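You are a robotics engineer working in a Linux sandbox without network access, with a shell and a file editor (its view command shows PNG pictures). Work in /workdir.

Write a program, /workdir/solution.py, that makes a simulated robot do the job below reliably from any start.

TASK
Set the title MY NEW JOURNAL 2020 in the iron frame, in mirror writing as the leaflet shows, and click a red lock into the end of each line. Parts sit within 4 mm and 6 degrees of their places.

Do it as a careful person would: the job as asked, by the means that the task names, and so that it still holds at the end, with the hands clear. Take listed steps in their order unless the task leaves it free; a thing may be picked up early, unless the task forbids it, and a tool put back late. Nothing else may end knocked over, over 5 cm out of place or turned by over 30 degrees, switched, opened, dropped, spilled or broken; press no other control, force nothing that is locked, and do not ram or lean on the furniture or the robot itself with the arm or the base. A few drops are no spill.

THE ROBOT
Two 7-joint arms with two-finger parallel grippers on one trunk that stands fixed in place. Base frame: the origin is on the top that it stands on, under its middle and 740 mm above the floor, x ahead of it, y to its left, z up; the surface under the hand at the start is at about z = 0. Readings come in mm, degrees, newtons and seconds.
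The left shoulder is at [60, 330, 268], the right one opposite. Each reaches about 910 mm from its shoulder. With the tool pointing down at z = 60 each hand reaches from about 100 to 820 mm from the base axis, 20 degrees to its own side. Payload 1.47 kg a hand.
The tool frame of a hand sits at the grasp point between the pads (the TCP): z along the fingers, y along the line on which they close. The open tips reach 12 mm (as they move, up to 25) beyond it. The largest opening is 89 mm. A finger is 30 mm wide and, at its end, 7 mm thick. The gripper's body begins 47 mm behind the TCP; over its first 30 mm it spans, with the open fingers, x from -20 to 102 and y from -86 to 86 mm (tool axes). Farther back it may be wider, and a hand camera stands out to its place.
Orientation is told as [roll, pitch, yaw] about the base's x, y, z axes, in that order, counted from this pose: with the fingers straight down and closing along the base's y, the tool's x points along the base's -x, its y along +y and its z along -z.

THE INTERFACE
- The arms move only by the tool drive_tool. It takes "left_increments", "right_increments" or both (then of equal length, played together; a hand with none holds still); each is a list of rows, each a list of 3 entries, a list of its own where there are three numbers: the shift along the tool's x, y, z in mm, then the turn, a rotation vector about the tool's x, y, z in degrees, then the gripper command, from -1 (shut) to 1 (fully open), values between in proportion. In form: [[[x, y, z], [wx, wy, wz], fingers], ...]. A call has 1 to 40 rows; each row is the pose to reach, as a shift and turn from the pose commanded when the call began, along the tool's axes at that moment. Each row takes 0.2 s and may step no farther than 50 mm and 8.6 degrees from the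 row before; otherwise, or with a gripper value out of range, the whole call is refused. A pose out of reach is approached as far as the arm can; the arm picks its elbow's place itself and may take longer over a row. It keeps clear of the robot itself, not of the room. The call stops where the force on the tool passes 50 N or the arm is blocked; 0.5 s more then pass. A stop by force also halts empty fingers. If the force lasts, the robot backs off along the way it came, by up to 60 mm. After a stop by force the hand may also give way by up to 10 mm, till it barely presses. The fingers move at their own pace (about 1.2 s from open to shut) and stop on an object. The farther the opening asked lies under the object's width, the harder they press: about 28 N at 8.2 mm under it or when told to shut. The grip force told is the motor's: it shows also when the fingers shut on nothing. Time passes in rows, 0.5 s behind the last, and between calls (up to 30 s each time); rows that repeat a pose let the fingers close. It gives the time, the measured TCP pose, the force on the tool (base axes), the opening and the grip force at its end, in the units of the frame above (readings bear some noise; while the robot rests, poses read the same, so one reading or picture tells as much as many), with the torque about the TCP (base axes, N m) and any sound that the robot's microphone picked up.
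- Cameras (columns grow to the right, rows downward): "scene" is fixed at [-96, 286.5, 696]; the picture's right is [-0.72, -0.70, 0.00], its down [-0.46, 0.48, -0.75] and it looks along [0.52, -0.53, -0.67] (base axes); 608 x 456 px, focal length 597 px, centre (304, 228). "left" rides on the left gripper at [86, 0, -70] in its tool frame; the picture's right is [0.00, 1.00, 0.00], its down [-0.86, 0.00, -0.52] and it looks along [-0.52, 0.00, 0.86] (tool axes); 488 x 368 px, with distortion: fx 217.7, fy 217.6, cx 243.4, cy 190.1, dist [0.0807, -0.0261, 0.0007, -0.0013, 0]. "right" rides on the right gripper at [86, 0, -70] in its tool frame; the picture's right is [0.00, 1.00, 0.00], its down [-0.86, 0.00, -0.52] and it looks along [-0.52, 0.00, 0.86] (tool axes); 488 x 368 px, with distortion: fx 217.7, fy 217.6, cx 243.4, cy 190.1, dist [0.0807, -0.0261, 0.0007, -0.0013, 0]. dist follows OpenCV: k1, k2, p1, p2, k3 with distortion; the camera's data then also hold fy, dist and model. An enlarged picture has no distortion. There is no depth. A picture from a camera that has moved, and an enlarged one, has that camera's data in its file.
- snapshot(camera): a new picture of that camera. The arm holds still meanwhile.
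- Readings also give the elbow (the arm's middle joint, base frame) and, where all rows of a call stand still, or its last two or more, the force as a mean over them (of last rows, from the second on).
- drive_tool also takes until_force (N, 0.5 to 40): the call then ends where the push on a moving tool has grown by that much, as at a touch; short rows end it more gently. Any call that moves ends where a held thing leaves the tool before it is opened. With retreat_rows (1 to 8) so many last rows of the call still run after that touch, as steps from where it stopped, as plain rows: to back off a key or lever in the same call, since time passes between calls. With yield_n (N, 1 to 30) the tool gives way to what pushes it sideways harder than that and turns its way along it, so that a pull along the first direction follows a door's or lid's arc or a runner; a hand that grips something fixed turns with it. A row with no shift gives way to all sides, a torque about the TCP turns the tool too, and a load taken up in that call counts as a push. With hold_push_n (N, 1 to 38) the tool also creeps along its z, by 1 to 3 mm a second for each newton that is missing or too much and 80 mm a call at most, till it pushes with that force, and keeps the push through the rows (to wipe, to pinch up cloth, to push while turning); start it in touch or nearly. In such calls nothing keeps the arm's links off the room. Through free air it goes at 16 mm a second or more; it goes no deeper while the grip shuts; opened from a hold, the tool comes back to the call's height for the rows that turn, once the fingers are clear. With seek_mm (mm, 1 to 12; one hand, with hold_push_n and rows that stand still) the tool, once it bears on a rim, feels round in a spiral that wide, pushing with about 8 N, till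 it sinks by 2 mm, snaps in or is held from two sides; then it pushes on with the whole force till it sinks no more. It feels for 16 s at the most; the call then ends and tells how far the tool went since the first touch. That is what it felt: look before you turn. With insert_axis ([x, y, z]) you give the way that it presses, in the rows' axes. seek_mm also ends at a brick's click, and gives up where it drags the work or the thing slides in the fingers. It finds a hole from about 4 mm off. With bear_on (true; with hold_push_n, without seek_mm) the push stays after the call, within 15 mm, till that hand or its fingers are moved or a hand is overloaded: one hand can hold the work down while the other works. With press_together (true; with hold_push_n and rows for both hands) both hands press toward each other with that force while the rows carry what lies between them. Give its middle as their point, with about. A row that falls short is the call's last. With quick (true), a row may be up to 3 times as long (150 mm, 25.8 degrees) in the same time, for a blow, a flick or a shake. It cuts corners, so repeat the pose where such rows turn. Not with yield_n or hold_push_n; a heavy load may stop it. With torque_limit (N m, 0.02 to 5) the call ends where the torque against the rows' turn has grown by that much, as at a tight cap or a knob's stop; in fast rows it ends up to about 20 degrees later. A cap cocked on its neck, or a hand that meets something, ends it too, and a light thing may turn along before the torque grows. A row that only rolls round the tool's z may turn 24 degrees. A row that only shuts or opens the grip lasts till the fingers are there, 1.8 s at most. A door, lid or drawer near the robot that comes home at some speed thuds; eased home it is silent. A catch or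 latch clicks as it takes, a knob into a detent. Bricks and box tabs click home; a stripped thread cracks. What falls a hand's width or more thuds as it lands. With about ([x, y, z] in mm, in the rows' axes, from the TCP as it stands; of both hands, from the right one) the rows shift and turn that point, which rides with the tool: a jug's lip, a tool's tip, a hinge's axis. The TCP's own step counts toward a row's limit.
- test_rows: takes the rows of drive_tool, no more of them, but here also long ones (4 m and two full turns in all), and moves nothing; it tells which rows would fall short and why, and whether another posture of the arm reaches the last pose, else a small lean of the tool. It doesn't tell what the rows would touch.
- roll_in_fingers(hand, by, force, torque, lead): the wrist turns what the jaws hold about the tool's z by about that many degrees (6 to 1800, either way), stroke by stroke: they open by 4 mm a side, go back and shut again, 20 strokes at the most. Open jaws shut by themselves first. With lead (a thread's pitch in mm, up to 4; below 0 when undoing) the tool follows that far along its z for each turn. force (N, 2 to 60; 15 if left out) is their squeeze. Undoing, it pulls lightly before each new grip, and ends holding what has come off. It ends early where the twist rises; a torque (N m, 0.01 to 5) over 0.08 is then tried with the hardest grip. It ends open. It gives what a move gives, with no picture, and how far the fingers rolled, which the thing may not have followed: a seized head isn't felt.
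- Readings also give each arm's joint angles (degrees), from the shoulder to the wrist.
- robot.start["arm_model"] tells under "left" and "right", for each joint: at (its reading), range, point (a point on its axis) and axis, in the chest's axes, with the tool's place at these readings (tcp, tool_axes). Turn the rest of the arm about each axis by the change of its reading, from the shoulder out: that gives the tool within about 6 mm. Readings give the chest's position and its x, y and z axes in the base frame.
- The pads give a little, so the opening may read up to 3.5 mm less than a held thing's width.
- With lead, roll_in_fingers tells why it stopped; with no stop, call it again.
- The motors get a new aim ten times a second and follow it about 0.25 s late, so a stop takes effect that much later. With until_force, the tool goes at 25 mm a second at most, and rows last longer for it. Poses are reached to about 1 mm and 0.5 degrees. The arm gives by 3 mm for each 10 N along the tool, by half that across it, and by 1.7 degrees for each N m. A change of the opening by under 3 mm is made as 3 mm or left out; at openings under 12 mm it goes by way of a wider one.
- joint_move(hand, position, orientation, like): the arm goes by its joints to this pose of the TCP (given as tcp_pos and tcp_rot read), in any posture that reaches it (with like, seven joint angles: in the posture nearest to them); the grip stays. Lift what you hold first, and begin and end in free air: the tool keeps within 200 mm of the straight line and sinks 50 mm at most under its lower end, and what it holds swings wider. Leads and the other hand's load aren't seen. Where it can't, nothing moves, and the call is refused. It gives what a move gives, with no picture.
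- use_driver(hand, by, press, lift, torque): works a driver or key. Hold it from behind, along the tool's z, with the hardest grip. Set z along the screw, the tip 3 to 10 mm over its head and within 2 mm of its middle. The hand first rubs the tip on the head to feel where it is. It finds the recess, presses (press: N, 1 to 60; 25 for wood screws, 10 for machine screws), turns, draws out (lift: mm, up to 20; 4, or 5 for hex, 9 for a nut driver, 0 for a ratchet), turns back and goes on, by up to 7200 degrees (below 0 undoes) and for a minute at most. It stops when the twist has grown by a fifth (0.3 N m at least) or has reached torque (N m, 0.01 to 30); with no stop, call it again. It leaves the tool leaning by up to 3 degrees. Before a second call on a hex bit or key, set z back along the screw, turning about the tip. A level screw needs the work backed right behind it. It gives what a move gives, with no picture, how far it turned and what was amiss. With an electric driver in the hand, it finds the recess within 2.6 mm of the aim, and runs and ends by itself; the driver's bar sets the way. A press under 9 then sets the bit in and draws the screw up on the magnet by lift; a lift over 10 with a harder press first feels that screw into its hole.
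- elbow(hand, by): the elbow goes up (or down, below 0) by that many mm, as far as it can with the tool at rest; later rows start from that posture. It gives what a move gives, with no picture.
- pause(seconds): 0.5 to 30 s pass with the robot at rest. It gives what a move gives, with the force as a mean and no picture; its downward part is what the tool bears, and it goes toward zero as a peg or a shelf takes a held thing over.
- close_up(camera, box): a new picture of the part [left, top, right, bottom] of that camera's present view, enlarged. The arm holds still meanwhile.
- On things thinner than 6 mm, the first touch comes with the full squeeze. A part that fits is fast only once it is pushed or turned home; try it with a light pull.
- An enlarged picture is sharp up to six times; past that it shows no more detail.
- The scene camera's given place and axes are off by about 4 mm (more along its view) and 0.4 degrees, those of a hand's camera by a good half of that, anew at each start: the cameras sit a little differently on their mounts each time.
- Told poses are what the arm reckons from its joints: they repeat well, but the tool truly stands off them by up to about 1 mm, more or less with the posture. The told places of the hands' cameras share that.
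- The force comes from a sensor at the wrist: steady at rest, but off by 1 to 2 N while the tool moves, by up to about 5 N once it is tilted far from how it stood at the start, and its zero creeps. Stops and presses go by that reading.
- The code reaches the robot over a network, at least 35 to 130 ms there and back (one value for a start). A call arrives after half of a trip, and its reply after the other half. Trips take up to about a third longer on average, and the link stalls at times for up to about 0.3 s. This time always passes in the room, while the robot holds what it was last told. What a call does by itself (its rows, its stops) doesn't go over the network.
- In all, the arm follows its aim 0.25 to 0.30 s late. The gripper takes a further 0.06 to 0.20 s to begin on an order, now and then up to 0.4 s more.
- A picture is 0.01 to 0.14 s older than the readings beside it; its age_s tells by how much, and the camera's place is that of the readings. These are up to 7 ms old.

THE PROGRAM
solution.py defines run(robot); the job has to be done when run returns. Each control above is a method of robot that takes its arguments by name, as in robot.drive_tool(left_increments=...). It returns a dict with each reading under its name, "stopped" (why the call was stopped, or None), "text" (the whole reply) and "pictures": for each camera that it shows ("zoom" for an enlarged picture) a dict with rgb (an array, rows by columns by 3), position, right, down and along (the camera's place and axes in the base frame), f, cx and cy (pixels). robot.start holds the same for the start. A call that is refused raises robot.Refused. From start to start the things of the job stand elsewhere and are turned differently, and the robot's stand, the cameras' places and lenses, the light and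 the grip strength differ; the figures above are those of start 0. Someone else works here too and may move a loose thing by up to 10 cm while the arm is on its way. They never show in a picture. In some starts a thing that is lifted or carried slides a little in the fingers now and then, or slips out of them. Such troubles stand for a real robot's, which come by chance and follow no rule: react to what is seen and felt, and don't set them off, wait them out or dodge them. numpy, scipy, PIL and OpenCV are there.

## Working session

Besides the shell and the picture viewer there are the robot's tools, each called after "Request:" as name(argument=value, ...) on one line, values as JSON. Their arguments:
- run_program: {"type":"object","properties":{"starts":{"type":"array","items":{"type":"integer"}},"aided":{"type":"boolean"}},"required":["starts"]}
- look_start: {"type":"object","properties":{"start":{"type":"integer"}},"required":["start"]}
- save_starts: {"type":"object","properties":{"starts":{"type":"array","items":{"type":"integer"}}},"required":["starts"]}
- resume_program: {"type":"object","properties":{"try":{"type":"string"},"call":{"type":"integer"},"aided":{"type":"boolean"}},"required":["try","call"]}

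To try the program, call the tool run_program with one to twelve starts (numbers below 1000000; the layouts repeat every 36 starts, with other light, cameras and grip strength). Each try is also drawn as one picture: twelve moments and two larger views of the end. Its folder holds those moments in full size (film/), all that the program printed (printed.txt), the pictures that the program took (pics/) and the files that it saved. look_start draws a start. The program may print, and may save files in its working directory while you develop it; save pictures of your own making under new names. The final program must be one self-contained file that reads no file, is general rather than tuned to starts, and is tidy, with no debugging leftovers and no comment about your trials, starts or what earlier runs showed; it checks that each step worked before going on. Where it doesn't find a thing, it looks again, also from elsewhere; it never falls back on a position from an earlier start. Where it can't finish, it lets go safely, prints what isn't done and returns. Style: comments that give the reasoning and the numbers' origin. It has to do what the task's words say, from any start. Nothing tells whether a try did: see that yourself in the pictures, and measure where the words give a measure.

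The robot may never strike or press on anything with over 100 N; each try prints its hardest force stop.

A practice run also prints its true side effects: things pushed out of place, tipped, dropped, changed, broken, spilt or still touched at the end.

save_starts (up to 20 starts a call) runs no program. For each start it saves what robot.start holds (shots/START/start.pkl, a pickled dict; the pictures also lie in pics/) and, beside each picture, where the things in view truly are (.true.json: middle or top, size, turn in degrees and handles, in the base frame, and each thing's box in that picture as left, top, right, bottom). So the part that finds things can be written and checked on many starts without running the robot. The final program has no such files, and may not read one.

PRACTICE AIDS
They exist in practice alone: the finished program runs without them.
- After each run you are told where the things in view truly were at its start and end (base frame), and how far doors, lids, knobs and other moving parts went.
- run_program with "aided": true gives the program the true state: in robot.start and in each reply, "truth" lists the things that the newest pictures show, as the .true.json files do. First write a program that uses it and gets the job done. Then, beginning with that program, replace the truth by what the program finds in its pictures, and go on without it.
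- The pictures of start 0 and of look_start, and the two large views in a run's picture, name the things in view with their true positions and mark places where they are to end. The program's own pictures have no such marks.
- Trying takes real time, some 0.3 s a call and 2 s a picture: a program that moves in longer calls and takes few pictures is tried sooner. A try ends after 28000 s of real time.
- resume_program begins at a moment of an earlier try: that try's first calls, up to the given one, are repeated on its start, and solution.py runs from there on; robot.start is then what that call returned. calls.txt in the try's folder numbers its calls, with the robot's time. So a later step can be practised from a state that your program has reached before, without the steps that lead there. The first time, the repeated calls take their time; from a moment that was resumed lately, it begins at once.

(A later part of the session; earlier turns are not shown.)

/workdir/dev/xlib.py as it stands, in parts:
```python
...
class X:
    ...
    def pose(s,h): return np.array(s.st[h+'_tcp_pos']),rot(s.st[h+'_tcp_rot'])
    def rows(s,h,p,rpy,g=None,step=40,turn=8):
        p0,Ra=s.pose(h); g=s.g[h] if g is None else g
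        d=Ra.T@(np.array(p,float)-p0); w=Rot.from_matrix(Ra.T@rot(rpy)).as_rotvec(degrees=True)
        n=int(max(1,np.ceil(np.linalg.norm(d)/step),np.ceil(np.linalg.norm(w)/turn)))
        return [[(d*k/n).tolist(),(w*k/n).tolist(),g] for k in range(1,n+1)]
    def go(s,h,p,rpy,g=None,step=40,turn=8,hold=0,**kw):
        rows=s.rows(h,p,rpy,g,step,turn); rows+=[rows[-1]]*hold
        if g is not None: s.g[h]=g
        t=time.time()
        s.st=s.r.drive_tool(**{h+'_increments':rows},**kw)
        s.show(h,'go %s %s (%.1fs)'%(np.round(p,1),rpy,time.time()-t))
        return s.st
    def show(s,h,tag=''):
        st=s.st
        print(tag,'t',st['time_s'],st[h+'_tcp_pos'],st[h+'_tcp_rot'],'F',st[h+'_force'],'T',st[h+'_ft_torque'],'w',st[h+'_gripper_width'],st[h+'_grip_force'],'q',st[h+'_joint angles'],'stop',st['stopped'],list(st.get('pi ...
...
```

View /workdir/v/a.png

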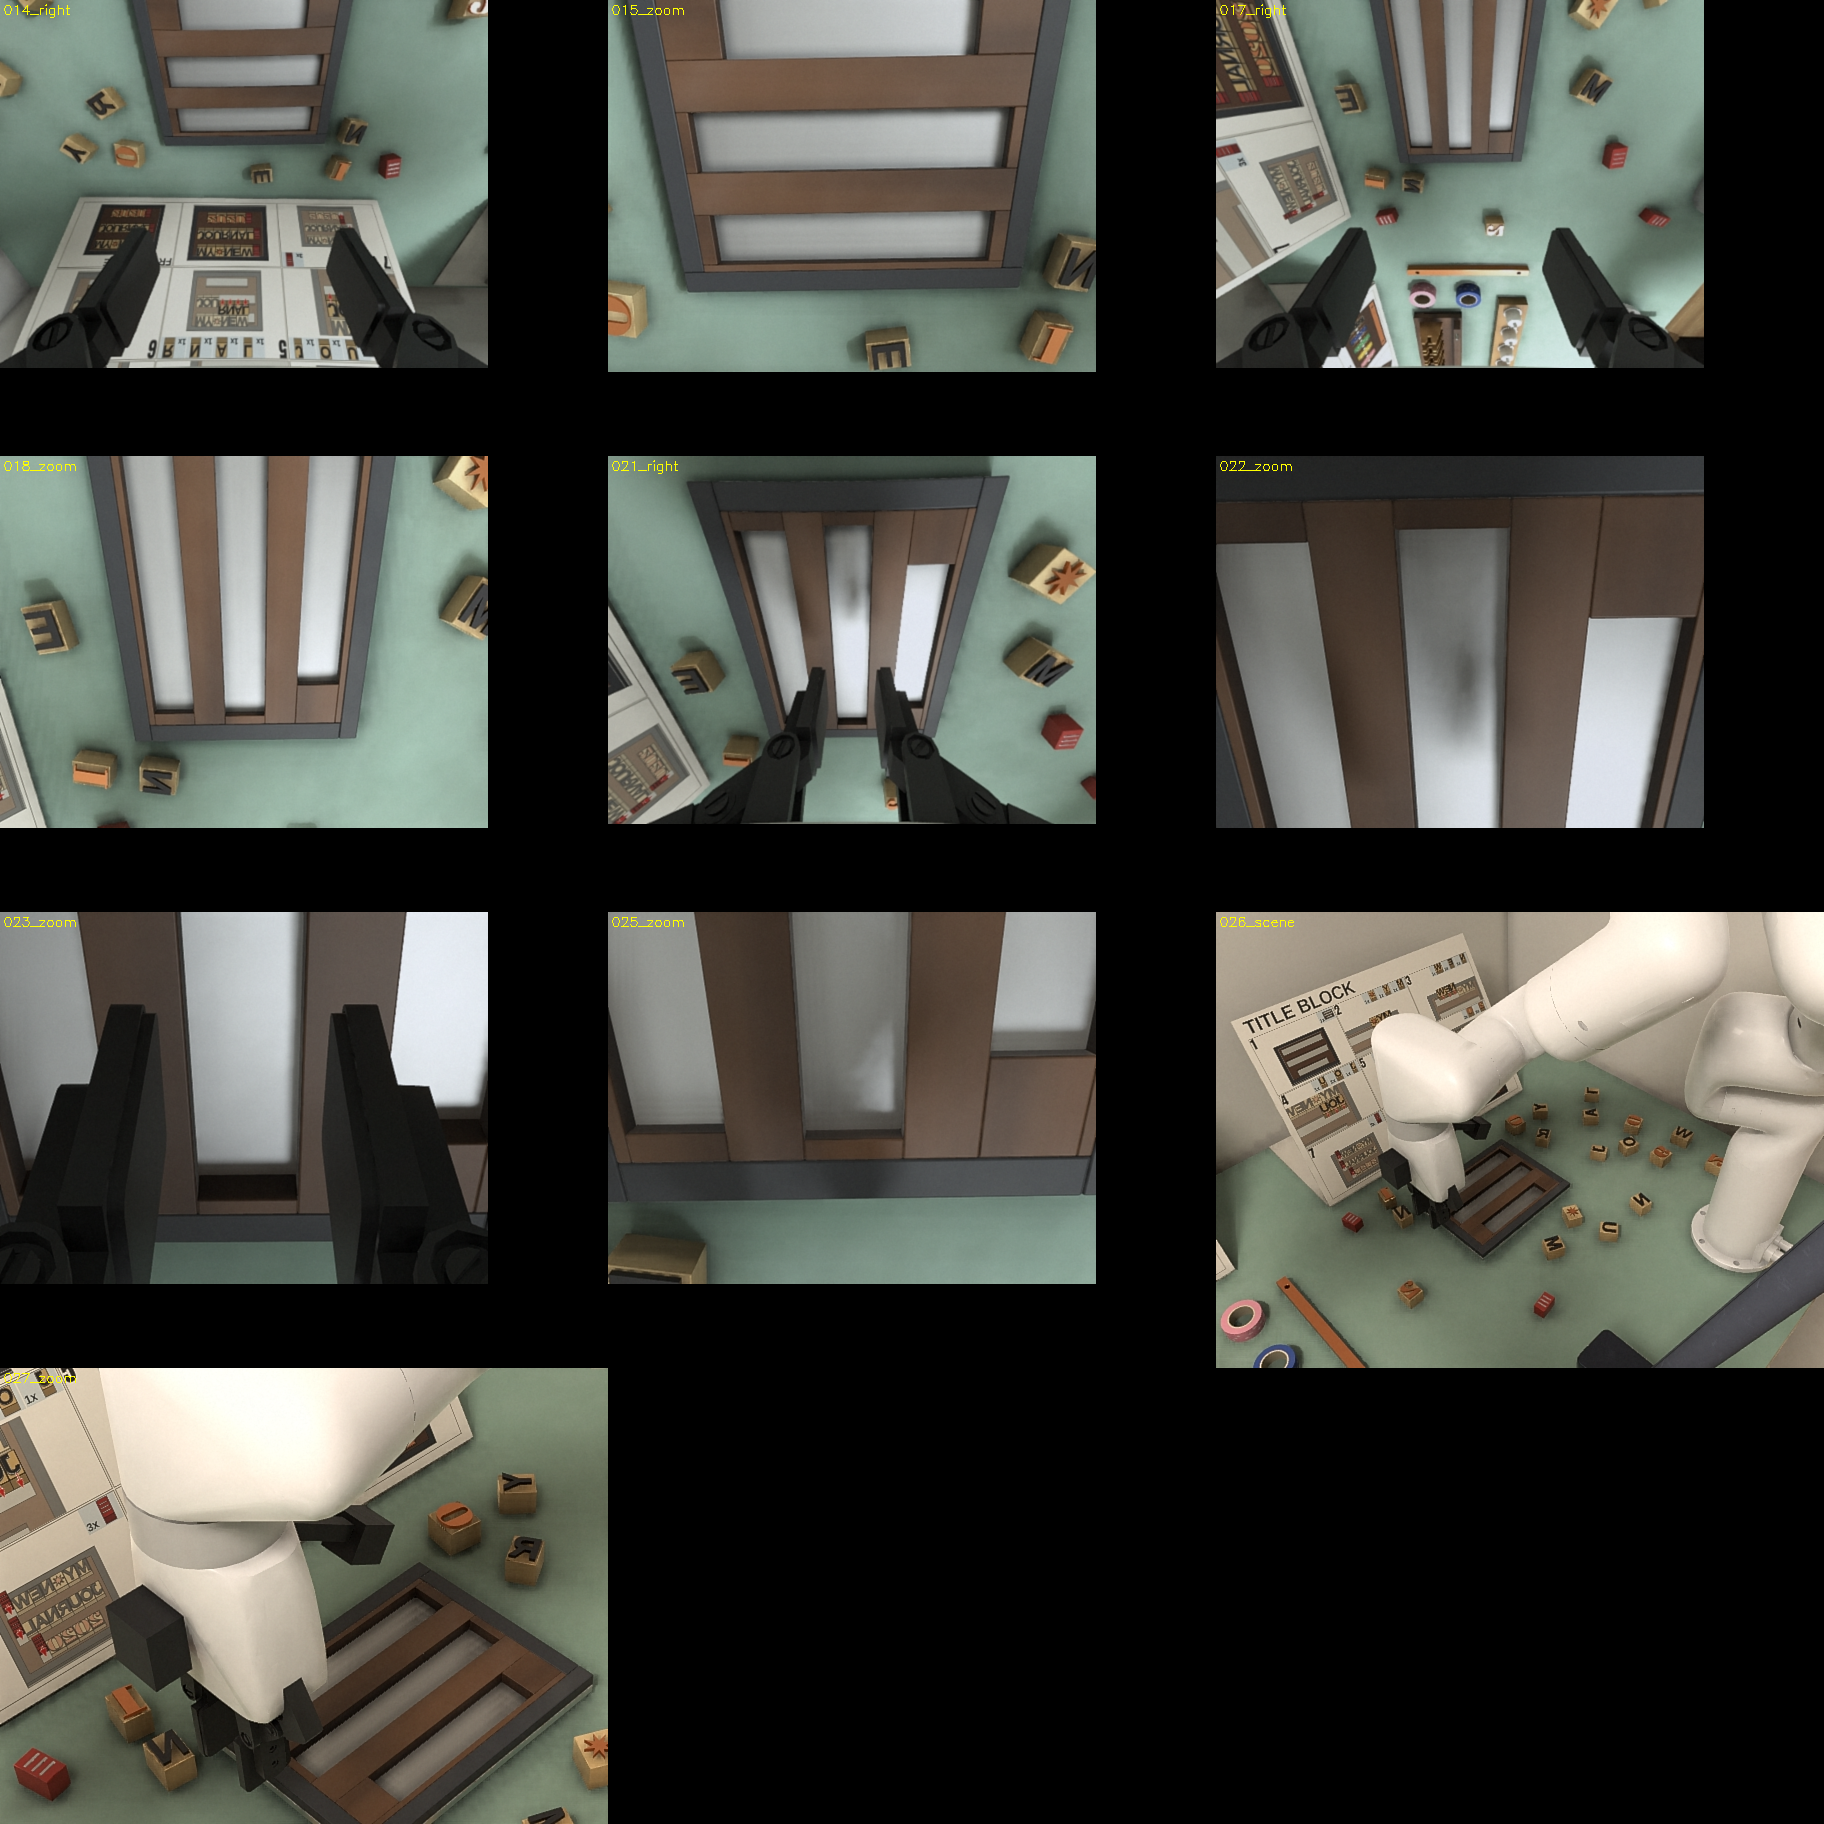

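```bash
cd /workdir; cat > dev/kin.py <<'EOF'
import numpy as np, pickle
from scipy.spatial.transform import Rotation as Rot
d=pickle.load(open('/workdir/shots/0/start.pkl','rb'))
for h in ('left','right'):
    m=d['arm_model'][h]
    P=np.array(m['point']); A=np.array(m['axis']); q=np.array(m['at']); tcp=np.array(m['tcp']); TA=np.array(m['tool_axes'])
    # undo the joints to get the zero posture
    for j in range(6,-1,-1):
        R=Rot.from_rotvec(-np.radians(q[j])*A[j]/np.linalg.norm(A[j])).as_matrix()
        for k in range(j+1,7):
            P[k]=P[j]+R@(P[k]-P[j]); A[k]=R@A[k]
        tcp=P[j]+R@(tcp-P[j]); TA=TA@R.T
    print(h); print(np.round(P,1)); print(np.round(A,3)); print(np.round(tcp,1)); print(np.round(TA,3))
EOF
python3 dev/kin.py
python3 - <<'EOF'
import pickle
for s in range(18):
    d=pickle.load(open(f'/workdir/shots/{s}/start.pkl','rb'))
    print(s,d['left_tcp_pos'],d['left_tcp_rot'],d['right_tcp_pos'],d['right_tcp_rot'],d['right_joint angles'],d['right_elbow'],d['arm_model']['right']['point'][0],d['chest position'],d['pictures']['scene']['position'],d['pictures']['scene']['f'],d['pictures']['right']['f'],d['pictures']['right']['rgb'].shape)
EOF
```

```text
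left
[[ 60.  330.    0. ]
 [ 60.  330.    0. ]
 [ 60.  330.  293. ]
 [112.5 329.9 293. ]
 [ 35.  330.  635.5]
 [ 35.  330.  635.5]
 [-41.1 329.9 732.5]]
[[ 0.  0. -1.]
 [-0.  1.  0.]
 [ 0.  0. -1.]
 [-0.  1. -0.]
 [ 0.  0. -1.]
 [-0.  1.  0.]
 [ 0.  0. -1.]]
[-41.1 329.9 882.3]
[[-1. -0. -0.]
 [ 0. -1. -0.]
 [-0. -0.  1.]]
right
[[  60.  -330.     0. ]
 [  60.  -330.     0. ]
 [  60.  -330.   293. ]
 [ 112.5 -330.   293. ]
 [  35.1 -330.   635.5]
 [  35.1 -330.   635.5]
 [ -40.9 -329.9  732.6]]
[[ 0.  0.  1.]
 [ 0.  1.  0.]
 [-0. -0.  1.]
 [ 0.  1.  0.]
 [-0.  0.  1.]
 [ 0.  1.  0.]
 [ 0. -0.  1.]]
[ -40.9 -329.9  882.4]
[[-1.  0.  0.]
 [-0. -1. -0.]
 [ 0. -0.  1.]]
0 [462.5, 20.0, 241.4] [0.0, 0.0, 0.0] [398.2, -356.9, 321.5] [0.0, 0.0, 0.0] [-56.1, -37.0, 37.6, 126.3, 21.6, 84.9, 153.5] [7.3, -193.2, 527.1] [60.0, -330.0, 0.0] [-0.0, -0.1, 267.9] [-96.  286.5 696. ] 597.4 217.7 (368, 488, 3)
1 [462.3, 19.7, 347.4] [-0.1, -0.1, 0.0] [460.8, -445.9, 264.3] [-0.1, 0.0, 0.0] [-74.2, -19.3, 51.7, 122.5, 15.9, 70.4, 150.4] [82.1, -255.0, 555.1] [60.0, -330.0, 0.0] [0.1, -0.2, 267.9] [-113.6  222.3  822.9] 514.2 217.7 (368, 488, 3)
2 [515.3, 44.4, 346.6] [0.0, 0.0, 0.1] [366.5, -282.6, 306.1] [0.0, 0.0, 0.0] [-45.7, -45.9, 37.7, 132.6, 26.0, 86.9, 161.1] [-44.1, -178.0, 502.0] [60.0, -330.0, 0.0] [-0.0, 0.0, 268.1] [-62.2 294.3 877.1] 626.4 217.7 (368, 488, 3)
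3 [388.2, -54.8, 316.4] [-0.2, -0.1, 0.0] [369.2, -453.1, 320.0] [0.0, -0.2, -0.1] [-52.8, -32.0, 23.5, 128.5, 12.5, 81.4, 145.6] [7.0, -225.9, 541.9] [60.0, -330.0, 0.0] [0.0, 0.1, 267.9] [-167.1  230.5  858.5] 430.6 217.7 (368, 488, 3)
4 [387.1, -55.9, 313.5] [0.1, 0.1, 0.2] [152.7, -608.6, 258.0] [-0.1, 0.1, 0.2] [-69.3, -36.5, -1.7, 144.1, -1.2, 72.4, 109.5] [12.0, -207.1, 535.0] [60.0, -330.0, 0.0] [0.1, 0.0, 268.1] [ 115.3 -121.  1007.2] 495.1 217.7 (368, 488, 3)
5 [462.5, -2.0, 330.3] [0.0, -0.1, 0.0] [68.7, -731.0, 343.1] [0.0, -0.1, 0.1] [-85.3, -15.1, -3.0, 113.7, -0.7, 81.3, 91.9] [55.1, -305.1, 564.8] [60.0, -330.0, 0.0] [0.0, 0.1, 268.0] [  81.6 -646.1 1047.4] 453.5 217.7 (368, 488, 3)
6 [462.0, 21.0, 348.0] [0.0, 0.0, 0.1] [378.0, -377.3, 310.4] [0.0, -0.2, 0.1] [-47.7, -36.8, 29.0, 131.4, 17.1, 82.0, 153.7] [-15.0, -209.9, 529.9] [60.0, -330.0, 0.0] [0.1, 0.1, 268.2] [  94.1  -28.2 1051.1] 626.4 217.7 (368, 488, 3)
7 [388.2, 48.6, 323.9] [-0.1, 0.0, 0.0] [399.3, -388.8, 333.4] [0.0, 0.0, 0.0] [-59.8, -34.8, 36.4, 123.7, 19.9, 85.8, 149.9] [20.2, -200.1, 532.8] [60.0, -330.0, 0.0] [0.2, 0.1, 268.0] [-96.3 -16.7 789. ] 233.3 217.7 (368, 488, 3)
8 [389.9, 35.6, 311.7] [0.1, 0.1, 0.1] [453.1, -450.1, 285.3] [0.0, 0.0, 0.0] [-67.4, -18.9, 44.2, 120.8, 13.6, 73.5, 151.2] [71.1, -261.1, 557.1] [60.0, -330.0, 0.0] [-0.0, -0.2, 268.1] [-86.6 284.5 803.3] 504.6 217.7 (368, 488, 3)
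9 [496.9, 7.5, 322.8] [0.1, 0.0, 0.1] [465.7, -397.6, 294.6] [-0.2, 0.0, 0.1] [-60.4, -19.1, 44.4, 119.3, 13.5, 75.0, 158.7] [62.1, -258.9, 557.1] [60.0, -330.0, 0.0] [0.1, 0.2, 268.1] [  27.   -59.3 1059.2] 445.3 217.7 (368, 488, 3)
10 [490.5, -26.1, 261.1] [0.0, 0.0, 0.0] [407.0, -494.1, 273.9] [0.2, 0.0, -0.1] [-68.9, -23.3, 37.4, 127.1, 14.7, 72.4, 141.7] [62.1, -246.1, 554.0] [60.0, -330.0, 0.0] [0.0, 0.1, 268.0] [-100.2  276.8  721.1] 509.7 217.7 (368, 488, 3)
11 [389.2, -43.6, 334.6] [0.0, 0.0, 0.0] [301.5, -394.5, 347.7] [0.0, 0.0, -0.1] [-60.5, -52.4, 25.6, 132.7, 20.1, 96.4, 138.2] [-20.0, -141.8, 484.0] [60.0, -330.0, 0.0] [-0.1, 0.2, 267.9] [  99.9   48.3 1010.6] 530.5 217.7 (368, 488, 3)
12 [462.3, -14.0, 346.7] [0.0, 0.0, 0.0] [66.7, -623.3, 295.2] [-0.1, -0.1, 0.0] [-82.7, -37.0, -4.6, 138.3, -2.8, 78.6, 94.2] [38.9, -197.0, 532.9] [60.0, -330.0, 0.0] [-0.1, 0.0, 267.9] [-45.1 242.2 791.9] 558.1 217.7 (368, 488, 3)
13 [389.4, 43.0, 314.4] [0.0, 0.0, 0.0] [434.5, -363.0, 238.6] [0.0, 0.0, -0.1] [-54.8, -26.4, 43.7, 133.2, 19.4, 67.7, 158.3] [34.0, -231.1, 547.1] [60.0, -330.0, 0.0] [-0.1, 0.1, 268.1] [ 27.2  37.2 988.1] 542.8 217.7 (368, 488, 3)
14 [524.2, 18.8, 273.4] [0.0, 0.0, 0.0] [485.4, -361.4, 266.3] [0.0, 0.0, 0.0] [-61.1, -16.1, 51.5, 120.6, 13.3, 70.1, 164.7] [72.0, -267.0, 559.0] [60.0, -330.0, 0.0] [0.0, 0.0, 267.9] [-116.   332.8  911.7] 624.4 217.7 (368, 488, 3)
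15 [453.8, -89.9, 280.9] [0.0, 0.0, 0.1] [436.5, -462.5, 315.8] [0.0, 0.0, 0.0] [-71.0, -22.6, 42.9, 118.1, 15.4, 79.2, 146.6] [69.0, -244.9, 552.9] [60.0, -330.0, 0.0] [-0.1, -0.1, 268.0] [-103.   -37.2  791.3] 308.7 217.7 (368, 488, 3)
16 [388.2, -50.4, 312.6] [0.0, 0.0, 0.1] [352.1, -533.5, 302.8] [0.1, 0.0, -0.1] [-52.4, -24.9, 14.4, 127.9, 6.2, 76.4, 139.2] [23.2, -261.0, 555.0] [60.0, -330.0, 0.0] [0.1, -0.0, 268.0] [-102.9  -32.7  789. ] 256.1 217.7 (368, 488, 3)
17 [462.2, -25.8, 286.4] [-0.1, 0.0, 0.6] [65.3, -623.4, 342.4] [0.1, -0.2, -0.4] [-81.3, -36.1, -5.4, 129.9, -3.0, 86.2, 94.9] [35.1, -202.0, 536.0] [60.0, -330.0, 0.0] [-0.0, -0.1, 267.9] [-48.3 319.5 607.1] 626.4 217.7 (368, 488, 3)
```

```bash
cd /workdir; cat >> dev/xlib.py <<'EOF'
def rvm(a,ang): return Rot.from_rotvec(np.array(a,float)*np.radians(ang)).as_matrix()
PT=np.array([[0,0,0],[0,0,0],[0,0,293],[52.5,0,293],[-25,0,635.5],[-25,0,635.5],[-101,0,732.5],[-101,0,882.4]],float)
def fk(h,q):
    sg=-1 if h=='left' else 1
    R=np.eye(3); p=np.array([60,-330.*sg,268]); out=[]
    for j in range(7):
        out.append(p); R=R@rvm([0,0,sg] if j%2==0 else [0,1,0],q[j]); p=p+R@(PT[j+1]-PT[j])
    return p,R@np.diag([-1.,-1,1]),np.array(out)
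def planar(h,p,yaw):
    sg=-1 if h=='left' else 1
    d=np.array(p,float)-[60,-330*sg,268]; az=np.degrees(np.arctan2(d[1],d[0]))
    r=np.hypot(d[0],d[1])-76; z=d[2]+246.9
    a=np.hypot(293,52.5); b=np.hypot(342.5,77.5); D=np.hypot(r,z)
    al=np.degrees(np.arctan2(52.5,293)); be=np.degrees(np.arctan2(77.5,342.5))
    q2=np.degrees(np.arctan2(r,z)-np.arccos((a*a+D*D-b*b)/(2*a*D)))-al
    q4=180-np.degrees(np.arccos((a*a+b*b-D*D)/(2*a*b)))+al+be
    q7=(180-(yaw-az)+180)%360-180
    return [sg*az,q2,0,q4,0,180-q2-q4,sg*q7]
def jm(x,h,p,yaw,like=None):
    q=planar(h,p,yaw) if like is None else like
    t=time.time()
    try:
        x.st=x.r.joint_move(hand=h,position=[float(v) for v in p],orientation=[0,0,float(yaw)],like=[float(v) for v in q])
        x.show(h,'jm %s %s like %s (%.1fs)'%(p,yaw,np.round(q,1),time.time()-t))
    except x.r.Refused as e: print('REFUSED',p,yaw,np.round(q,1),e)
def pause(x,h,s=0.5):
    x.st=x.r.pause(seconds=s); x.show(h,'  pause')
def touch(x,h,d,f=3,step=0.5):
    p,Ra=x.pose(h); d=np.array(d,float); n=int(np.ceil(np.linalg.norm(d)/step)); dt=Ra.T@d
    x.st=x.r.drive_tool(**{h+'_increments':[[(dt*k/n).tolist(),[0,0,0],x.g[h]] for k in range(1,n+1)]},until_force=f)
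    x.show(h,'touch')
EOF
cat dev/xlib.py > solution.py; cat >> solution.py <<'EOF'
def run(robot):
    x=X(robot); h='right'
    jm(x,'left',[330,400,300],180)
    jm(x,h,[330,-500,200],90)
    pause(x,h)
    # table touches
    P=[330,-200]
    jm(x,h,[330,-220,120],180)
    robot.snapshot(camera='scene')
    for g in (0.0,-0.4,-1):
        x.go(h,[330,-220,70],[0,0,180],g=g,hold=6)
        x.go(h,[330,-220,36],[0,0,180]); pause(x,h)
        touch(x,h,[0,0,-20]); pause(x,h)
    x.go(h,[330,-220,70],[0,0,180])
    for (px,py,z0) in ((375,-370,42),(399,-370,50),(375,-280,54),(494,-345,60)):
        x.go(h,[px,py,75],[0,0,90]); x.go(h,[px,py,z0],[0,0,90]); pause(x,h)
        touch(x,h,[0,0,-20]); pause(x,h)
        x.go(h,[px,py,75],[0,0,90])
    x.go(h,[375,-370,120],[0,0,90],g=1,hold=6)
    for yaw in (90,180,270):
        jm(x,h,[340,-300,130],yaw); pause(x,h)
        robot.close_up(camera='scene',box=[170,100,430,350])
    for r in (220,200,180,160,140,120):
      for az in (-50,0,50):
        for yaw in (180,90):
          p=[60+r*np.cos(np.radians(az)),-330+r*np.sin(np.radians(az)),30]
          t=robot.test_rows(right_increments=x.rows(h,p,[0,0,az+yaw],step=100,turn=30))['text']
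          print(r,az,yaw,np.round(planar(h,p,az+yaw)),t[t.rfind('(row'):] if 'short' in t else t)
EOF
```

```text
(no output)
```

Request:
run_program(starts=[4])

```text
start 4: the program ran to its end; ended at 87 s after 91 calls; force stops 3, the hardest at 65 N; side effects: none; picture: runs/005_start4/film.png
truly, at the start (base frame, mm): iron type frame middle [375.0, -370.0, 9.0], turned -90.0 degrees; letter m block middle [250.0, -290.0, 12.0], turned 2.0 degrees; letter y block middle [541.0, -693.0, 12.0], turned 106.0 degrees; star block middle [146.0, -470.0, 12.0], turned -14.0 degrees; letter n block middle [318.0, -131.0, 12.0], turned -150.0 degrees; letter e block middle [424.0, -85.0, 12.0], turned -45.0 degrees; letter w block middle [403.0, -587.0, 12.0], turned 116.0 degrees; letter j block middle [418.0, -524.0, 12.0], turned -99.0 degrees; letter o block middle [104.0, -208.0, 12.0], turned 153.0 degrees; letter u block middle [473.0, -607.0, 12.0], turned -31.0 degrees; letter r block middle [439.0, -143.0, 12.0], turned -74.0 degrees; letter n block middle [260.0, -134.0, 12.0], turned 145.0 degrees; letter a block middle [493.0, -515.0, 12.0], turned -176.0 degrees; letter l block middle [284.0, -603.0, 12.0], turned -77.0 degrees; figure two block middle [494.0, -345.0, 12.0], turned 56.0 degrees; figure nought block middle [199.0, -438.0, 12.0], turned -53.0 degrees
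truly, at the end (base frame, mm): iron type frame middle [375.0, -370.0, 9.0], turned -90.0 degrees; letter m block middle [250.0, -290.0, 12.0], turned 2.0 degrees; letter y block middle [541.0, -693.0, 12.0], turned 106.0 degrees; star block middle [146.0, -470.0, 12.0], turned -14.0 degrees; letter n block middle [318.0, -131.0, 12.0], turned -150.0 degrees; letter e block middle [424.0, -85.0, 12.0], turned -45.0 degrees; letter w block middle [403.0, -587.0, 12.0], turned 116.0 degrees; letter j block middle [418.0, -524.0, 12.0], turned -99.0 degrees; letter o block middle [104.0, -208.0, 12.0], turned 153.0 degrees; letter u block middle [473.0, -607.0, 12.0], turned -31.0 degrees; letter r block middle [439.0, -143.0, 12.0], turned -74.0 degrees; letter n block middle [260.0, -134.0, 12.0], turned 145.0 degrees; letter a block middle [493.0, -515.0, 12.0], turned -176.0 degrees; letter l block middle [284.0, -603.0, 12.0], turned -77.0 degrees; figure two block middle [494.0, -345.0, 12.0], turned 56.0 degrees; figure nought block middle [199.0, -438.0, 12.0], turned -53.0 degrees
he base axes)
140 0 180 [  0. -71.   0. 196.   0.  54.   0.] (row 4: joint 2, 4 at its end (1 is at the shoulder); short by 36.0 mm and 18.0 degrees; another posture of the arm reaches the last pose)
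140 0 90 [  0. -71.   0. 196.   0.  54.  90.] (row 5: joint 2, 4, 7 at its end (1 is at the shoulder); short by 13.0 mm and 14.0 degrees; no clear posture reaches the last pose from here; it does with the tool turned by [0.0, 30.0, 0.0] degrees about the base axes)
140 50 180 [ 50. -71.   0. 196.   0.  54.   0.] (row 3: joint 2, 4 at its end (1 is at the shoulder); short by 59.0 mm and 10.0 degrees; another posture of the arm reaches the last pose)
140 50 90 [ 50. -71.   0. 196.   0.  54.  90.] (row 4: joint 2, 4 at its end (1 is at the shoulder); short by 17.0 mm and 9.0 degrees; no clear posture reaches the last pose from here; it does with the tool turned by [-11.0, 10.0, 0.0] degrees about the base axes)
solution.py:48: RuntimeWarning: invalid value encountered in arccos
  q2=np.degrees(np.arctan2(r,z)-np.arccos((a*a+D*D-b*b)/(2*a*D)))-al
solution.py:49: RuntimeWarning: invalid value encountered in arccos
  q4=180-np.degrees(np.arccos((a*a+b*b-D*D)/(2*a*b)))+al+be
120 -50 180 [-50.  nan   0.  nan   0.  nan   0.] (row 4: joint 2, 4 at its end (1 is at the shoulder); short by 45.0 mm and 24.0 degrees; no clear posture reaches the last pose from here; it does with the tool turned by [1.0, 15.0, 0.0] degrees about the base axes)
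120 -50 90 [-50.  nan   0.  nan   0.  nan  90.] (row 3: the arm would meet the robot's body; short by 23.0 mm and 12.0 degrees; no clear posture reaches the last pose from here)
120 0 180 [ 0. nan  0. nan  0. nan  0.] (row 3: joint 2, 4 at its end (1 is at the shoulder); short by 6.0 mm and 2.0 degrees; no clear posture reaches the last pose from here; it does with the tool turned by [0.0, 15.0, 0.0] degrees about the base axes)
120 0 90 [ 0. nan  0. nan  0. nan 90.] (row 5: joint 2, 4 at its end (1 is at the shoulder); short by 21.0 mm and 19.0 degrees; no clear posture reaches the last pose from here)
120 50 180 [50. nan  0. nan  0. nan  0.] (row 3: joint 2, 4 at its end (1 is at the shoulder); short by 79.0 mm and 14.0 degrees; no clear posture reaches the last pose from here; it does with the tool turned by [-10.0, -11.0, 0.0] degrees about the base axes)
120 50 90 [50. nan  0. nan  0. nan 90.] (row 4: joint 2, 4 at its end (1 is at the shoulder); short by 31.0 mm and 16.0 degrees; no clear posture reaches the last pose from here)
```

```bash
cd /workdir; sed -e 's/ (1 is at the shoulder)//; s/degrees about the base axes//; s/no clear posture reaches the last pose from here/NO/; s/another posture of the arm reaches the last pose/OTHER/; s/it does with the tool turned by/lean/' runs/005_start4/printed.txt | cut -c1-260 | head -120
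```

```text
jm [330, 400, 300] 180 like [-14.5 -39.9   0.  139.3   0.   80.6 -14.5] (1.4s) t 3.0 [330.1, 400.1, 300.1] [0.1, 0.1, 179.9] F [-0.1, 0.0, 0.1] T [0.0, -0.02, 0.0] w 88.8 0.1 q [-14.1, -39.9, -0.4, 139.3, -0.1, 80.5, -14.5] stop None []
jm [330, -500, 200] 90 like [-32.2 -28.2   0.  148.2   0.   60.   57.8] (0.9s) t 5.0 [329.8, -499.5, 199.7] [0.1, -0.1, 90.1] F [0.1, -0.1, 0.1] T [0.0, 0.02, 0.0] w 88.8 0.1 q [-32.4, -28.2, 0.2, 148.3, 0.2, 60.1, 57.5] stop None []
  pause t 6.2 [329.6, -499.9, 199.8] [0.0, -0.2, 90.0] F [0.0, -0.1, 0.2] T [0.02, -0.01, 0.0] w 88.8 0.1 q [-32.5, -28.2, 0.2, 148.3, 0.2, 60.1, 57.6] stop None []
jm [330, -220, 120] 180 like [ 22.2 -26.    0.  161.    0.   45.   22.2] (1.0s) t 8.1 [329.8, -219.6, 119.7] [0.2, 0.0, -179.8] F [0.7, 0.3, -0.1] T [-0.05, 0.1, 0.0] w 88.8 0.1 q [21.1, -26.0, 1.4, 161.0, 0.5, 45.0, 21.8] stop None []
go [ 330 -220   70] [0, 0, 180] (0.9s) t 10.3 [330.0, -220.6, 69.8] [-0.2, 0.1, 179.6] F [0.1, -0.1, -0.1] T [0.01, 0.02, 0.0] w 44.8 0.1 q [20.8, -16.9, 1.3, 164.4, 1.0, 32.4, 21.7] stop None []
go [ 330 -220   36] [0, 0, 180] (0.6s) t 11.3 [330.2, -220.0, 46.4] [-0.4, -0.1, -179.8] F [-0.1, -0.2, 2.6] T [0.06, 0.02, 0.01] w 45.1 0.7 q [21.0, -11.3, 1.2, 164.9, 1.4, 26.3, 20.7] stop stopped in row 1 (right hand): the force on the tool passed its limit
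  pause t 12.4 [330.1, -220.0, 46.3] [-0.4, -0.1, -179.8] F [0.0, 0.1, 2.6] T [0.05, 0.01, 0.0] w 45.1 0.5 q [21.0, -11.3, 1.2, 165.0, 1.4, 26.3, 20.7] stop None []
touch t 13.8 [330.1, -220.0, 46.4] [-0.3, -0.1, -179.8] F [-0.1, -0.1, 1.5] T [0.02, 0.02, 0.01] w 44.8 0.3 q [21.0, -11.3, 1.2, 164.9, 1.4, 26.4, 20.8] stop stopped in row 4 (right hand): the force on the tool changed by as much as was asked; the commanded po
  pause t 14.8 [330.2, -219.9, 46.5] [-0.3, -0.1, -179.8] F [-0.4, -0.2, 1.2] T [0.03, -0.01, 0.01] w 44.8 0.2 q [21.0, -11.3, 1.2, 164.9, 1.3, 26.4, 20.8] stop None []
go [ 330 -220   70] [0, 0, 180] (0.9s) t 16.9 [329.5, -220.1, 69.5] [0.1, 0.1, -179.8] F [0.0, 0.0, -0.1] T [0.0, 0.01, -0.01] w 26.6 0.0 q [20.7, -16.8, 1.7, 164.3, 0.7, 32.4, 21.5] stop None []
go [ 330 -220   36] [0, 0, 180] (0.5s) t 17.8 [330.1, -219.4, 48.2] [-0.1, -0.2, 179.9] F [-0.5, -0.5, 2.6] T [0.07, 0.02, 0.0] w 26.6 0.0 q [20.7, -11.6, 1.8, 164.7, 1.1, 27.0, 21.6] stop stopped in row 1 (right hand): the force on the tool passed its limit a
  pause t 18.9 [330.1, -219.3, 48.1] [-0.1, -0.2, 179.9] F [-0.5, -0.5, 3.0] T [0.06, 0.03, 0.0] w 26.6 0.1 q [20.7, -11.5, 1.8, 164.7, 1.0, 27.0, 21.6] stop None []
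touch t 20.2 [330.2, -219.1, 48.2] [0.0, -0.2, 179.8] F [-0.1, -0.4, 1.7] T [0.04, 0.02, 0.0] w 26.6 0.2 q [20.7, -11.5, 1.8, 164.6, 1.0, 27.0, 21.7] stop stopped in row 4 (right hand): the force on the tool changed by as much as was asked; the commanded pose 
  pause t 21.3 [329.4, -219.7, 48.1] [0.0, -0.2, 179.8] F [0.0, -0.2, 1.1] T [0.03, 0.03, -0.01] w 26.6 0.0 q [20.6, -11.7, 1.8, 164.8, 1.0, 27.0, 21.7] stop None []
go [ 330 -220   70] [0, 0, 180] (1.0s) t 23.3 [330.6, -220.0, 70.2] [0.0, -0.2, 179.8] F [0.1, 0.1, -0.1] T [-0.02, 0.02, 0.0] w 0.0 22.5 q [20.6, -16.6, 1.8, 163.9, 1.0, 32.8, 21.5] stop None []
go [ 330 -220   36] [0, 0, 180] (0.7s) t 24.3 [330.8, -219.8, 47.5] [0.4, 0.0, -179.7] F [-0.2, 0.2, 4.2] T [0.04, 0.04, -0.02] w 1.5 0.3 q [20.2, -11.3, 2.3, 164.6, 0.2, 26.9, 21.9] stop stopped in row 1 (right hand): the force on the tool passed its limit at
  pause t 25.4 [330.7, -219.9, 47.4] [0.3, 0.0, -179.7] F [0.4, 0.4, 3.1] T [0.0, 0.03, 0.0] w 0.0 0.0 q [20.2, -11.4, 2.2, 164.7, 0.3, 26.8, 21.9] stop None []
touch t 26.9 [330.7, -220.1, 47.5] [0.4, -0.1, -179.7] F [-0.3, 0.0, 1.6] T [0.01, 0.06, 0.0] w 0.0 0.0 q [20.2, -11.3, 2.2, 164.6, 0.3, 27.0, 21.8] stop stopped in row 5 (right hand): the force on the tool changed by as much as was asked; the commanded pose n
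  pause t 27.9 [330.8, -220.1, 47.5] [0.4, -0.1, -179.7] F [-0.3, 0.2, 1.4] T [-0.01, 0.04, 0.0] w 0.0 0.1 q [20.2, -11.3, 2.2, 164.6, 0.3, 27.0, 21.8] stop None []
go [ 330 -220   70] [0, 0, 180] (0.6s) t 28.9 [328.9, -220.4, 70.1] [0.1, 0.1, -179.7] F [0.0, -0.1, 0.1] T [0.01, -0.01, -0.01] w 0.0 0.1 q [20.4, -17.1, 2.0, 164.4, 0.9, 32.5, 21.4] stop None []
go [ 375 -370   75] [0, 0, 90] (1.4s) t 31.9 [374.4, -369.9, 74.7] [0.3, -0.3, 89.8] F [0.2, 0.2, 0.2] T [-0.04, 0.03, 0.0] w 0.0 0.1 q [-7.8, -12.2, 0.5, 158.9, 0.7, 33.6, 82.3] stop None []
go [ 375 -370   42] [0, 0, 90] (0.5s) t 32.7 [375.6, -370.0, 42.0] [0.0, 0.0, 89.8] F [0.1, 0.2, 0.0] T [-0.02, 0.01, 0.0] w 0.0 0.0 q [-8.0, -5.3, 0.8, 159.9, 0.1, 25.4, 82.9] stop None []
  pause t 33.8 [375.5, -369.8, 42.2] [-0.1, 0.0, 89.8] F [0.0, -0.1, 0.3] T [0.01, 0.0, 0.0] w 0.0 0.1 q [-7.9, -5.4, 0.8, 160.0, 0.1, 25.3, 82.9] stop None []
touch t 38.3 [375.9, -369.7, 33.5] [-0.1, 0.0, 89.9] F [-0.1, 0.3, 0.5] T [-0.04, 0.02, 0.0] w 0.0 0.0 q [-8.0, -3.5, 0.8, 160.1, 0.0, 23.3, 82.9] stop stopped in row 20 (right hand): the force on the tool changed by as much as was asked; the commanded pose no
  pause t 39.4 [376.0, -369.7, 33.5] [-0.1, 0.0, 89.9] F [-0.2, 0.0, 0.4] T [0.0, 0.0, 0.0] w 0.0 0.1 q [-8.0, -3.5, 0.8, 160.0, 0.0, 23.3, 82.9] stop None []
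go [ 375 -370   75] [0, 0, 90] (0.6s) t 40.4 [374.1, -369.9, 75.3] [-0.2, 0.1, 89.8] F [0.1, -0.1, -0.1] T [0.01, 0.01, -0.01] w 0.0 0.1 q [-8.0, -12.7, 0.8, 159.3, 0.2, 33.2, 82.8] stop None []
go [ 399 -370   75] [0, 0, 90] (0.4s) t 41.2 [399.2, -370.3, 74.1] [0.0, 0.0, 90.3] F [0.0, -0.1, 0.0] T [0.0, 0.0, 0.0] w 0.0 0.1 q [-7.8, -7.5, 1.1, 154.4, 0.2, 33.2, 82.8] stop None []
go [ 399 -370   50] [0, 0, 90] (0.4s) t 42.0 [399.2, -370.2, 50.1] [0.2, 0.4, 89.8] F [0.0, 0.0, 0.4] T [-0.01, 0.01, 0.0] w 0.0 0.1 q [-8.0, -3.0, 1.3, 155.0, -0.8, 28.1, 84.3] stop None []
  pause t 43.0 [399.0, -370.3, 50.3] [0.1, 0.4, 89.8] F [0.0, 0.2, 0.3] T [-0.03, 0.0, 0.0] w 0.0 0.1 q [-8.0, -3.1, 1.3, 155.1, -0.8, 28.1, 84.3] stop None []
touch t 47.8 [399.6, -370.2, 41.4] [0.1, 0.4, 89.8] F [-0.1, 0.0, 0.6] T [-0.01, 0.01, 0.0] w 0.0 0.0 q [-7.9, -1.2, 1.3, 155.2, -0.9, 26.2, 84.4] stop stopped in row 21 (right hand): the force on the tool changed by as much as was asked; the commanded pose no
  pause t 48.9 [399.6, -370.2, 41.4] [0.1, 0.4, 89.8] F [-0.1, 0.0, 0.4] T [0.01, 0.0, 0.0] w 0.0 0.0 q [-7.9, -1.2, 1.4, 155.2, -0.9, 26.2, 84.4] stop None []
go [ 399 -370   75] [0, 0, 90] (0.5s) t 49.7 [398.1, -369.9, 74.9] [0.1, -0.3, 89.8] F [0.3, -0.3, -0.1] T [0.04, 0.03, 0.0] w 0.0 0.0 q [-7.9, -7.9, 1.1, 154.5, 0.7, 33.5, 82.8] stop None []
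go [ 375 -280   75] [0, 0, 90] (0.6s) t 51.1 [374.5, -279.6, 74.9] [-0.2, 0.2, 90.3] F [0.0, 0.0, 0.1] T [0.0, 0.0, 0.0] w 0.0 0.1 q [-0.6, -12.4, 10.5, 159.0, 3.7, 33.2, 96.2] stop None []
go [ 375 -280   54] [0, 0, 90] (0.4s) t 51.9 [375.0, -280.4, 53.8] [0.2, -0.3, 89.8] F [-0.1, -0.1, 0.3] T [0.0, -0.02, 0.0] w 0.0 0.2 q [-1.1, -7.8, 10.5, 159.3, 3.5, 28.5, 96.4] stop None []
  pause t 52.9 [374.9, -280.4, 54.1] [0.1, -0.2, 89.8] F [-0.1, 0.0, 0.4] T [-0.02, -0.02, 0.0] w 0.0 0.0 q [-1.1, -7.9, 10.5, 159.4, 3.6, 28.5, 96.4] stop None []
touch t 59.4 [375.4, -280.4, 41.6] [0.1, -0.2, 89.8] F [-0.3, -0.1, 0.6] T [-0.01, -0.01, 0.01] w 0.0 0.0 q [-1.3, -5.1, 10.7, 159.6, 2.8, 25.5, 97.0] stop stopped in row 29 (right hand): the force on the tool changed by as much as was asked; the commanded pos
  pause t 60.4 [375.4, -280.4, 41.6] [0.1, -0.2, 89.8] F [0.0, -0.1, 0.5] T [-0.01, 0.02, 0.0] w 0.0 0.1 q [-1.3, -5.1, 10.7, 159.6, 2.8, 25.5, 97.0] stop None []
go [ 375 -280   75] [0, 0, 90] (0.5s) t 61.2 [374.5, -279.5, 75.0] [-0.1, 0.1, 90.2] F [-0.1, 0.3, 0.0] T [-0.05, 0.0, 0.0] w 0.0 0.0 q [-0.8, -12.4, 10.6, 158.9, 3.9, 33.2, 96.2] stop None []
go [ 494 -345   75] [0, 0, 90] (0.7s) t 62.6 [495.3, -345.5, 74.4] [0.2, 0.1, 90.2] F [0.4, 0.2, 0.2] T [-0.04, 0.06, 0.0] w 0.0 0.1 q [-7.0, 8.3, 5.0, 135.2, -1.3, 36.8, 88.7] stop None []
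go [ 494 -345   60] [0, 0, 90] (0.4s) t 63.4 [493.2, -344.8, 60.0] [-0.2, -0.3, 89.7] F [0.1, -0.1, 0.3] T [0.01, 0.01, 0.01] w 0.0 0.0 q [-7.0, 9.8, 4.9, 136.4, -1.0, 33.6, 88.9] stop None []
  pause t 64.5 [493.1, -344.7, 60.1] [-0.2, -0.3, 89.7] F [0.0, 0.2, 0.2] T [-0.04, 0.0, 0.01] w 0.0 0.0 q [-7.0, 9.7, 4.9, 136.4, -1.0, 33.6, 88.9] stop None []
touch t 70.6 [493.3, -344.5, 47.7] [-0.2, -0.3, 89.7] F [-0.1, -0.1, 0.8] T [-0.01, 0.01, 0.0] w 0.0 0.1 q [-6.8, 11.6, 4.7, 136.6, -1.3, 31.6, 89.2] stop stopped in row 28 (right hand): the force on the tool changed by as much as was asked; the commanded pose
  pause t 71.7 [493.4, -344.5, 47.7] [-0.2, -0.3, 89.7] F [0.2, -0.1, 0.4] T [0.01, 0.02, 0.0] w 0.0 0.1 q [-6.8, 11.6, 4.7, 136.6, -1.3, 31.6, 89.1] stop None []
go [ 494 -345   75] [0, 0, 90] (0.5s) t 72.5 [493.9, -345.3, 74.9] [0.2, 0.1, 90.2] F [0.0, 0.2, 0.0] T [-0.04, -0.01, 0.0] w 0.0 0.0 q [-6.7, 8.0, 4.7, 135.4, -1.3, 36.8, 88.8] stop None []
go [ 375 -370  120] [0, 0, 90] (1.1s) t 75.1 [375.0, -369.5, 119.6] [0.0, 0.2, 90.0] F [0.1, 0.1, 0.0] T [-0.01, 0.01, 0.0] w 88.8 0.1 q [-8.9, -20.0, 1.9, 156.4, 0.6, 43.5, 82.5] stop None []
jm [340, -300, 130] 90 like [  6.1 -30.    0.  161.9   0.   48.1  96.1] (0.5s) t 76.2 [339.6, -299.9, 130.3] [-0.2, 0.4, 90.0] F [0.1, 0.0, 0.1] T [0.0, 0.01, 0.0] w 88.8 0.1 q [5.7, -30.3, 0.8, 162.1, 0.0, 48.1, 96.4] stop None []
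  pause t 77.2 [339.9, -300.1, 130.3] [-0.1, 0.2, 90.0] F [0.2, -0.2, 0.2] T [0.02, 0.03, 0.01] w 88.8 0.0 q [5.6, -30.2, 0.6, 162.0, 0.1, 48.1, 96.1] stop None []
jm [340, -300, 130] 180 like [  6.1 -30.    0.  161.9   0.   48.1   6.1] (1.2s) t 79.9 [339.8, -300.3, 130.0] [0.2, 0.1, -179.7] F [0.1, 0.0, 0.2] T [0.0, 0.01, 0.0] w 88.8 0.1 q [6.4, -30.1, -0.2, 162.0, -0.4, 48.0, 6.3] stop None []
  pause t 80.9 [339.8, -300.3, 130.0] [0.2, 0.1, -179.8] F [0.2, 0.1, 0.1] T [-0.02, 0.02, 0.01] w 88.8 0.1 q [6.4, -30.1, -0.2, 162.0, -0.4, 48.0, 6.4] stop None []
jm [340, -300, 130] 270 like [  6.1 -30.    0.  161.9   0.   48.1 -83.9] (1.2s) t 83.5 [339.9, -300.1, 129.8] [0.1, 0.0, -89.9] F [0.0, -0.3, 0.2] T [0.03, 0.0, 0.0] w 88.8 0.1 q [8.2, -30.1, -2.2, 162.0, -1.5, 47.9, -82.8] stop None []
  pause t 84.6 [339.9, -300.1, 129.8] [0.1, 0.0, -90.0] F [0.2, -0.3, 0.0] T [0.03, 0.03, 0.0] w 88.8 0.1 q [8.1, -30.1, -2.1, 162.0, -1.5, 47.9, -82.7] stop None []
220 -50 180 [-50. -23.   0. 179.   0.  24.   0.] every row is in reach
220 -50 90 [-50. -23.   0. 179.   0.  24.  90.] (row 4: joint 7 at its end; short by 4.0 mm and 2.0 degrees; OTHER)
220 0 180 [  0. -23.   0. 179.   0.  24.   0.] every row is in reach
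220 0 90 [  0. -23.   0. 179.   0.  24.  90.] (row 5: joint 2, 7 at its end; short by 7.0 mm and 8.0 degrees; OTHER)
220 50 180 [ 50. -23.   0. 179.   0.  24.   0.] every row is in reach
220 50 90 [ 50. -23.   0. 179.   0.  24.  90.] every row is in reach
200 -50 180 [-50. -29.   0. 183.   0.  26.   0.] every row is in reach
200 -50 90 [-50. -29.   0. 183.   0.  26.  90.] (row 4: joint 7 at its end; short by 5.0 mm and 2.0 degrees; OTHER)
200 0 180 [  0. -29.   0. 183.   0.  26.   0.] every row is in reach
200 0 90 [  0. -29.   0. 183.   0.  26.  90.] (row 5: joint 2, 7 at its end; short by 7.0 mm and 9.0 degrees; OTHER)
200 50 180 [ 50. -29.   0. 183.   0.  26.   0.] every row is in reach
200 50 90 [ 50. -29.   0. 183.   0.  26.  90.] every row is in reach
180 -50 180 [-50. -38.   0. 187.   0.  31.   0.] every row is in reach
180 -50 90 [-50. -38.   0. 187.   0.  31.  90.] (row 4: joint 2, 7 at its end; short by 5.0 mm and 2.0 degrees; OTHER)
180 0 180 [  0. -38.   0. 187.   0.  31.   0.] every row is in reach
180 0 90 [  0. -38.   0. 187.   0.  31.  90.] (row 5: joint 2, 7 at its end; short by 9.0 mm and 10.0 degrees; OTHER)
180 50 180 [ 50. -38.   0. 187.   0.  31.   0.] every row is in reach
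180 50 90 [ 50. -38.   0. 187.   0.  31.  90.] every row is in reach
160 -50 180 [-50. -49.   0. 191.   0.  38.   0.] (row 5: joint 2, 4 at its end; short by 52.0 mm and 28.0 degrees; OTHER)
160 -50 90 [-50. -49.   0. 191.   0.  38.  90.] (row 4: joint 2, 4, 7 at its end; short by 6.0 mm and 3.0 degrees; OTHER)
160 0 180 [  0. -49.   0. 191.   0.  38.   0.] (row 4: joint 4 at its end; short by 15.0 mm and 8.0 degrees; OTHER)
160 0 90 [  0. -49.   0. 191.   0.  38.  90.] (row 5: joint 2, 7 at its end; short by 11.0 mm and 12.0 degrees; NO; lean [-11.0, 11.0, 0.0] )
160 50 180 [ 50. -49.   0. 191.   0.  38.   0.] (row 3: joint 2, 4 at its end; short by 36.0 mm and 6.0 degrees; OTHER)
160 50 90 [ 50. -49.   0. 191.   0.  38.  90.] (row 5: joint 2, 4 at its end; short by 37.0 mm and 22.0 degrees; OTHER)
140 -50 180 [-50. -71.   0. 196.   0.  54.   0.] (row 4: joint 2, 4 at its end; short by 27.0 mm and 14.0 degrees; OTHER)
140 -50 90 [-50. -71.   0. 196.   0.  54.  90.] (row 3: the arm would meet the robot's body; short by 16.0 mm and 9.0 degrees; NO; lean [11.0, 10.0, 0.0] )
140 0 180 [  0. -71.   0. 196.   0.  54.   0.] (row 4: joint 2, 4 at its end; short by 36.0 mm and 18.0 degrees; OTHER)
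140 0 90 [  0. -71.   0. 196.   0.  54.  90.] (row 5: joint 2, 4, 7 at its end; short by 13.0 mm and 14.0 degrees; NO; lean [0.0, 30.0, 0.0] )
140 50 180 [ 50. -71.   0. 196.   0.  54.   0.] (row 3: joint 2, 4 at its end; short by 59.0 mm and 10.0 degrees; OTHER)
140 50 90 [ 50. -71.   0. 196.   0.  54.  90.] (row 4: joint 2, 4 at its end; short by 17.0 mm and 9.0 degrees; NO; lean [-11.0, 10.0, 0.0] )
solution.py:48: RuntimeWarning: invalid value encountered in arccos
  q2=np.degrees(np.arctan2(r,z)-np.arccos((a*a+D*D-b*b)/(2*a*D)))-al
solution.py:49: RuntimeWarning: invalid value encountered in arccos
  q4=180-np.degrees(np.arccos((a*a+b*b-D*D)/(2*a*b)))+al+be
120 -50 180 [-50.  nan   0.  nan   0.  nan   0.] (row 4: joint 2, 4 at its end; short by 45.0 mm and 24.0 degrees; NO; lean [1.0, 15.0, 0.0] )
120 -50 90 [-50.  nan   0.  nan   0.  nan  90.] (row 3: the arm would meet the robot's body; short by 23.0 mm and 12.0 degrees; NO)
120 0 180 [ 0. nan  0. nan  0. nan  0.] (row 3: joint 2, 4 at its end; short by 6.0 mm and 2.0 degrees; NO; lean [0.0, 15.0, 0.0] )
120 0 90 [ 0. nan  0. nan  0. nan 90.] (row 5: joint 2, 4 at its end; short by 21.0 mm and 19.0 degrees; NO)
120 50 180 [50. nan  0. nan  0. nan  0.] (row 3: joint 2, 4 at its end; short by 79.0 mm and 14.0 degrees; NO; lean [-10.0, -11.0, 0.0] )
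120 50 90 [50. nan  0. nan  0. nan 90.] (row 4: joint 2, 4 at its end; short by 31.0 mm and 16.0 degrees; NO)
```

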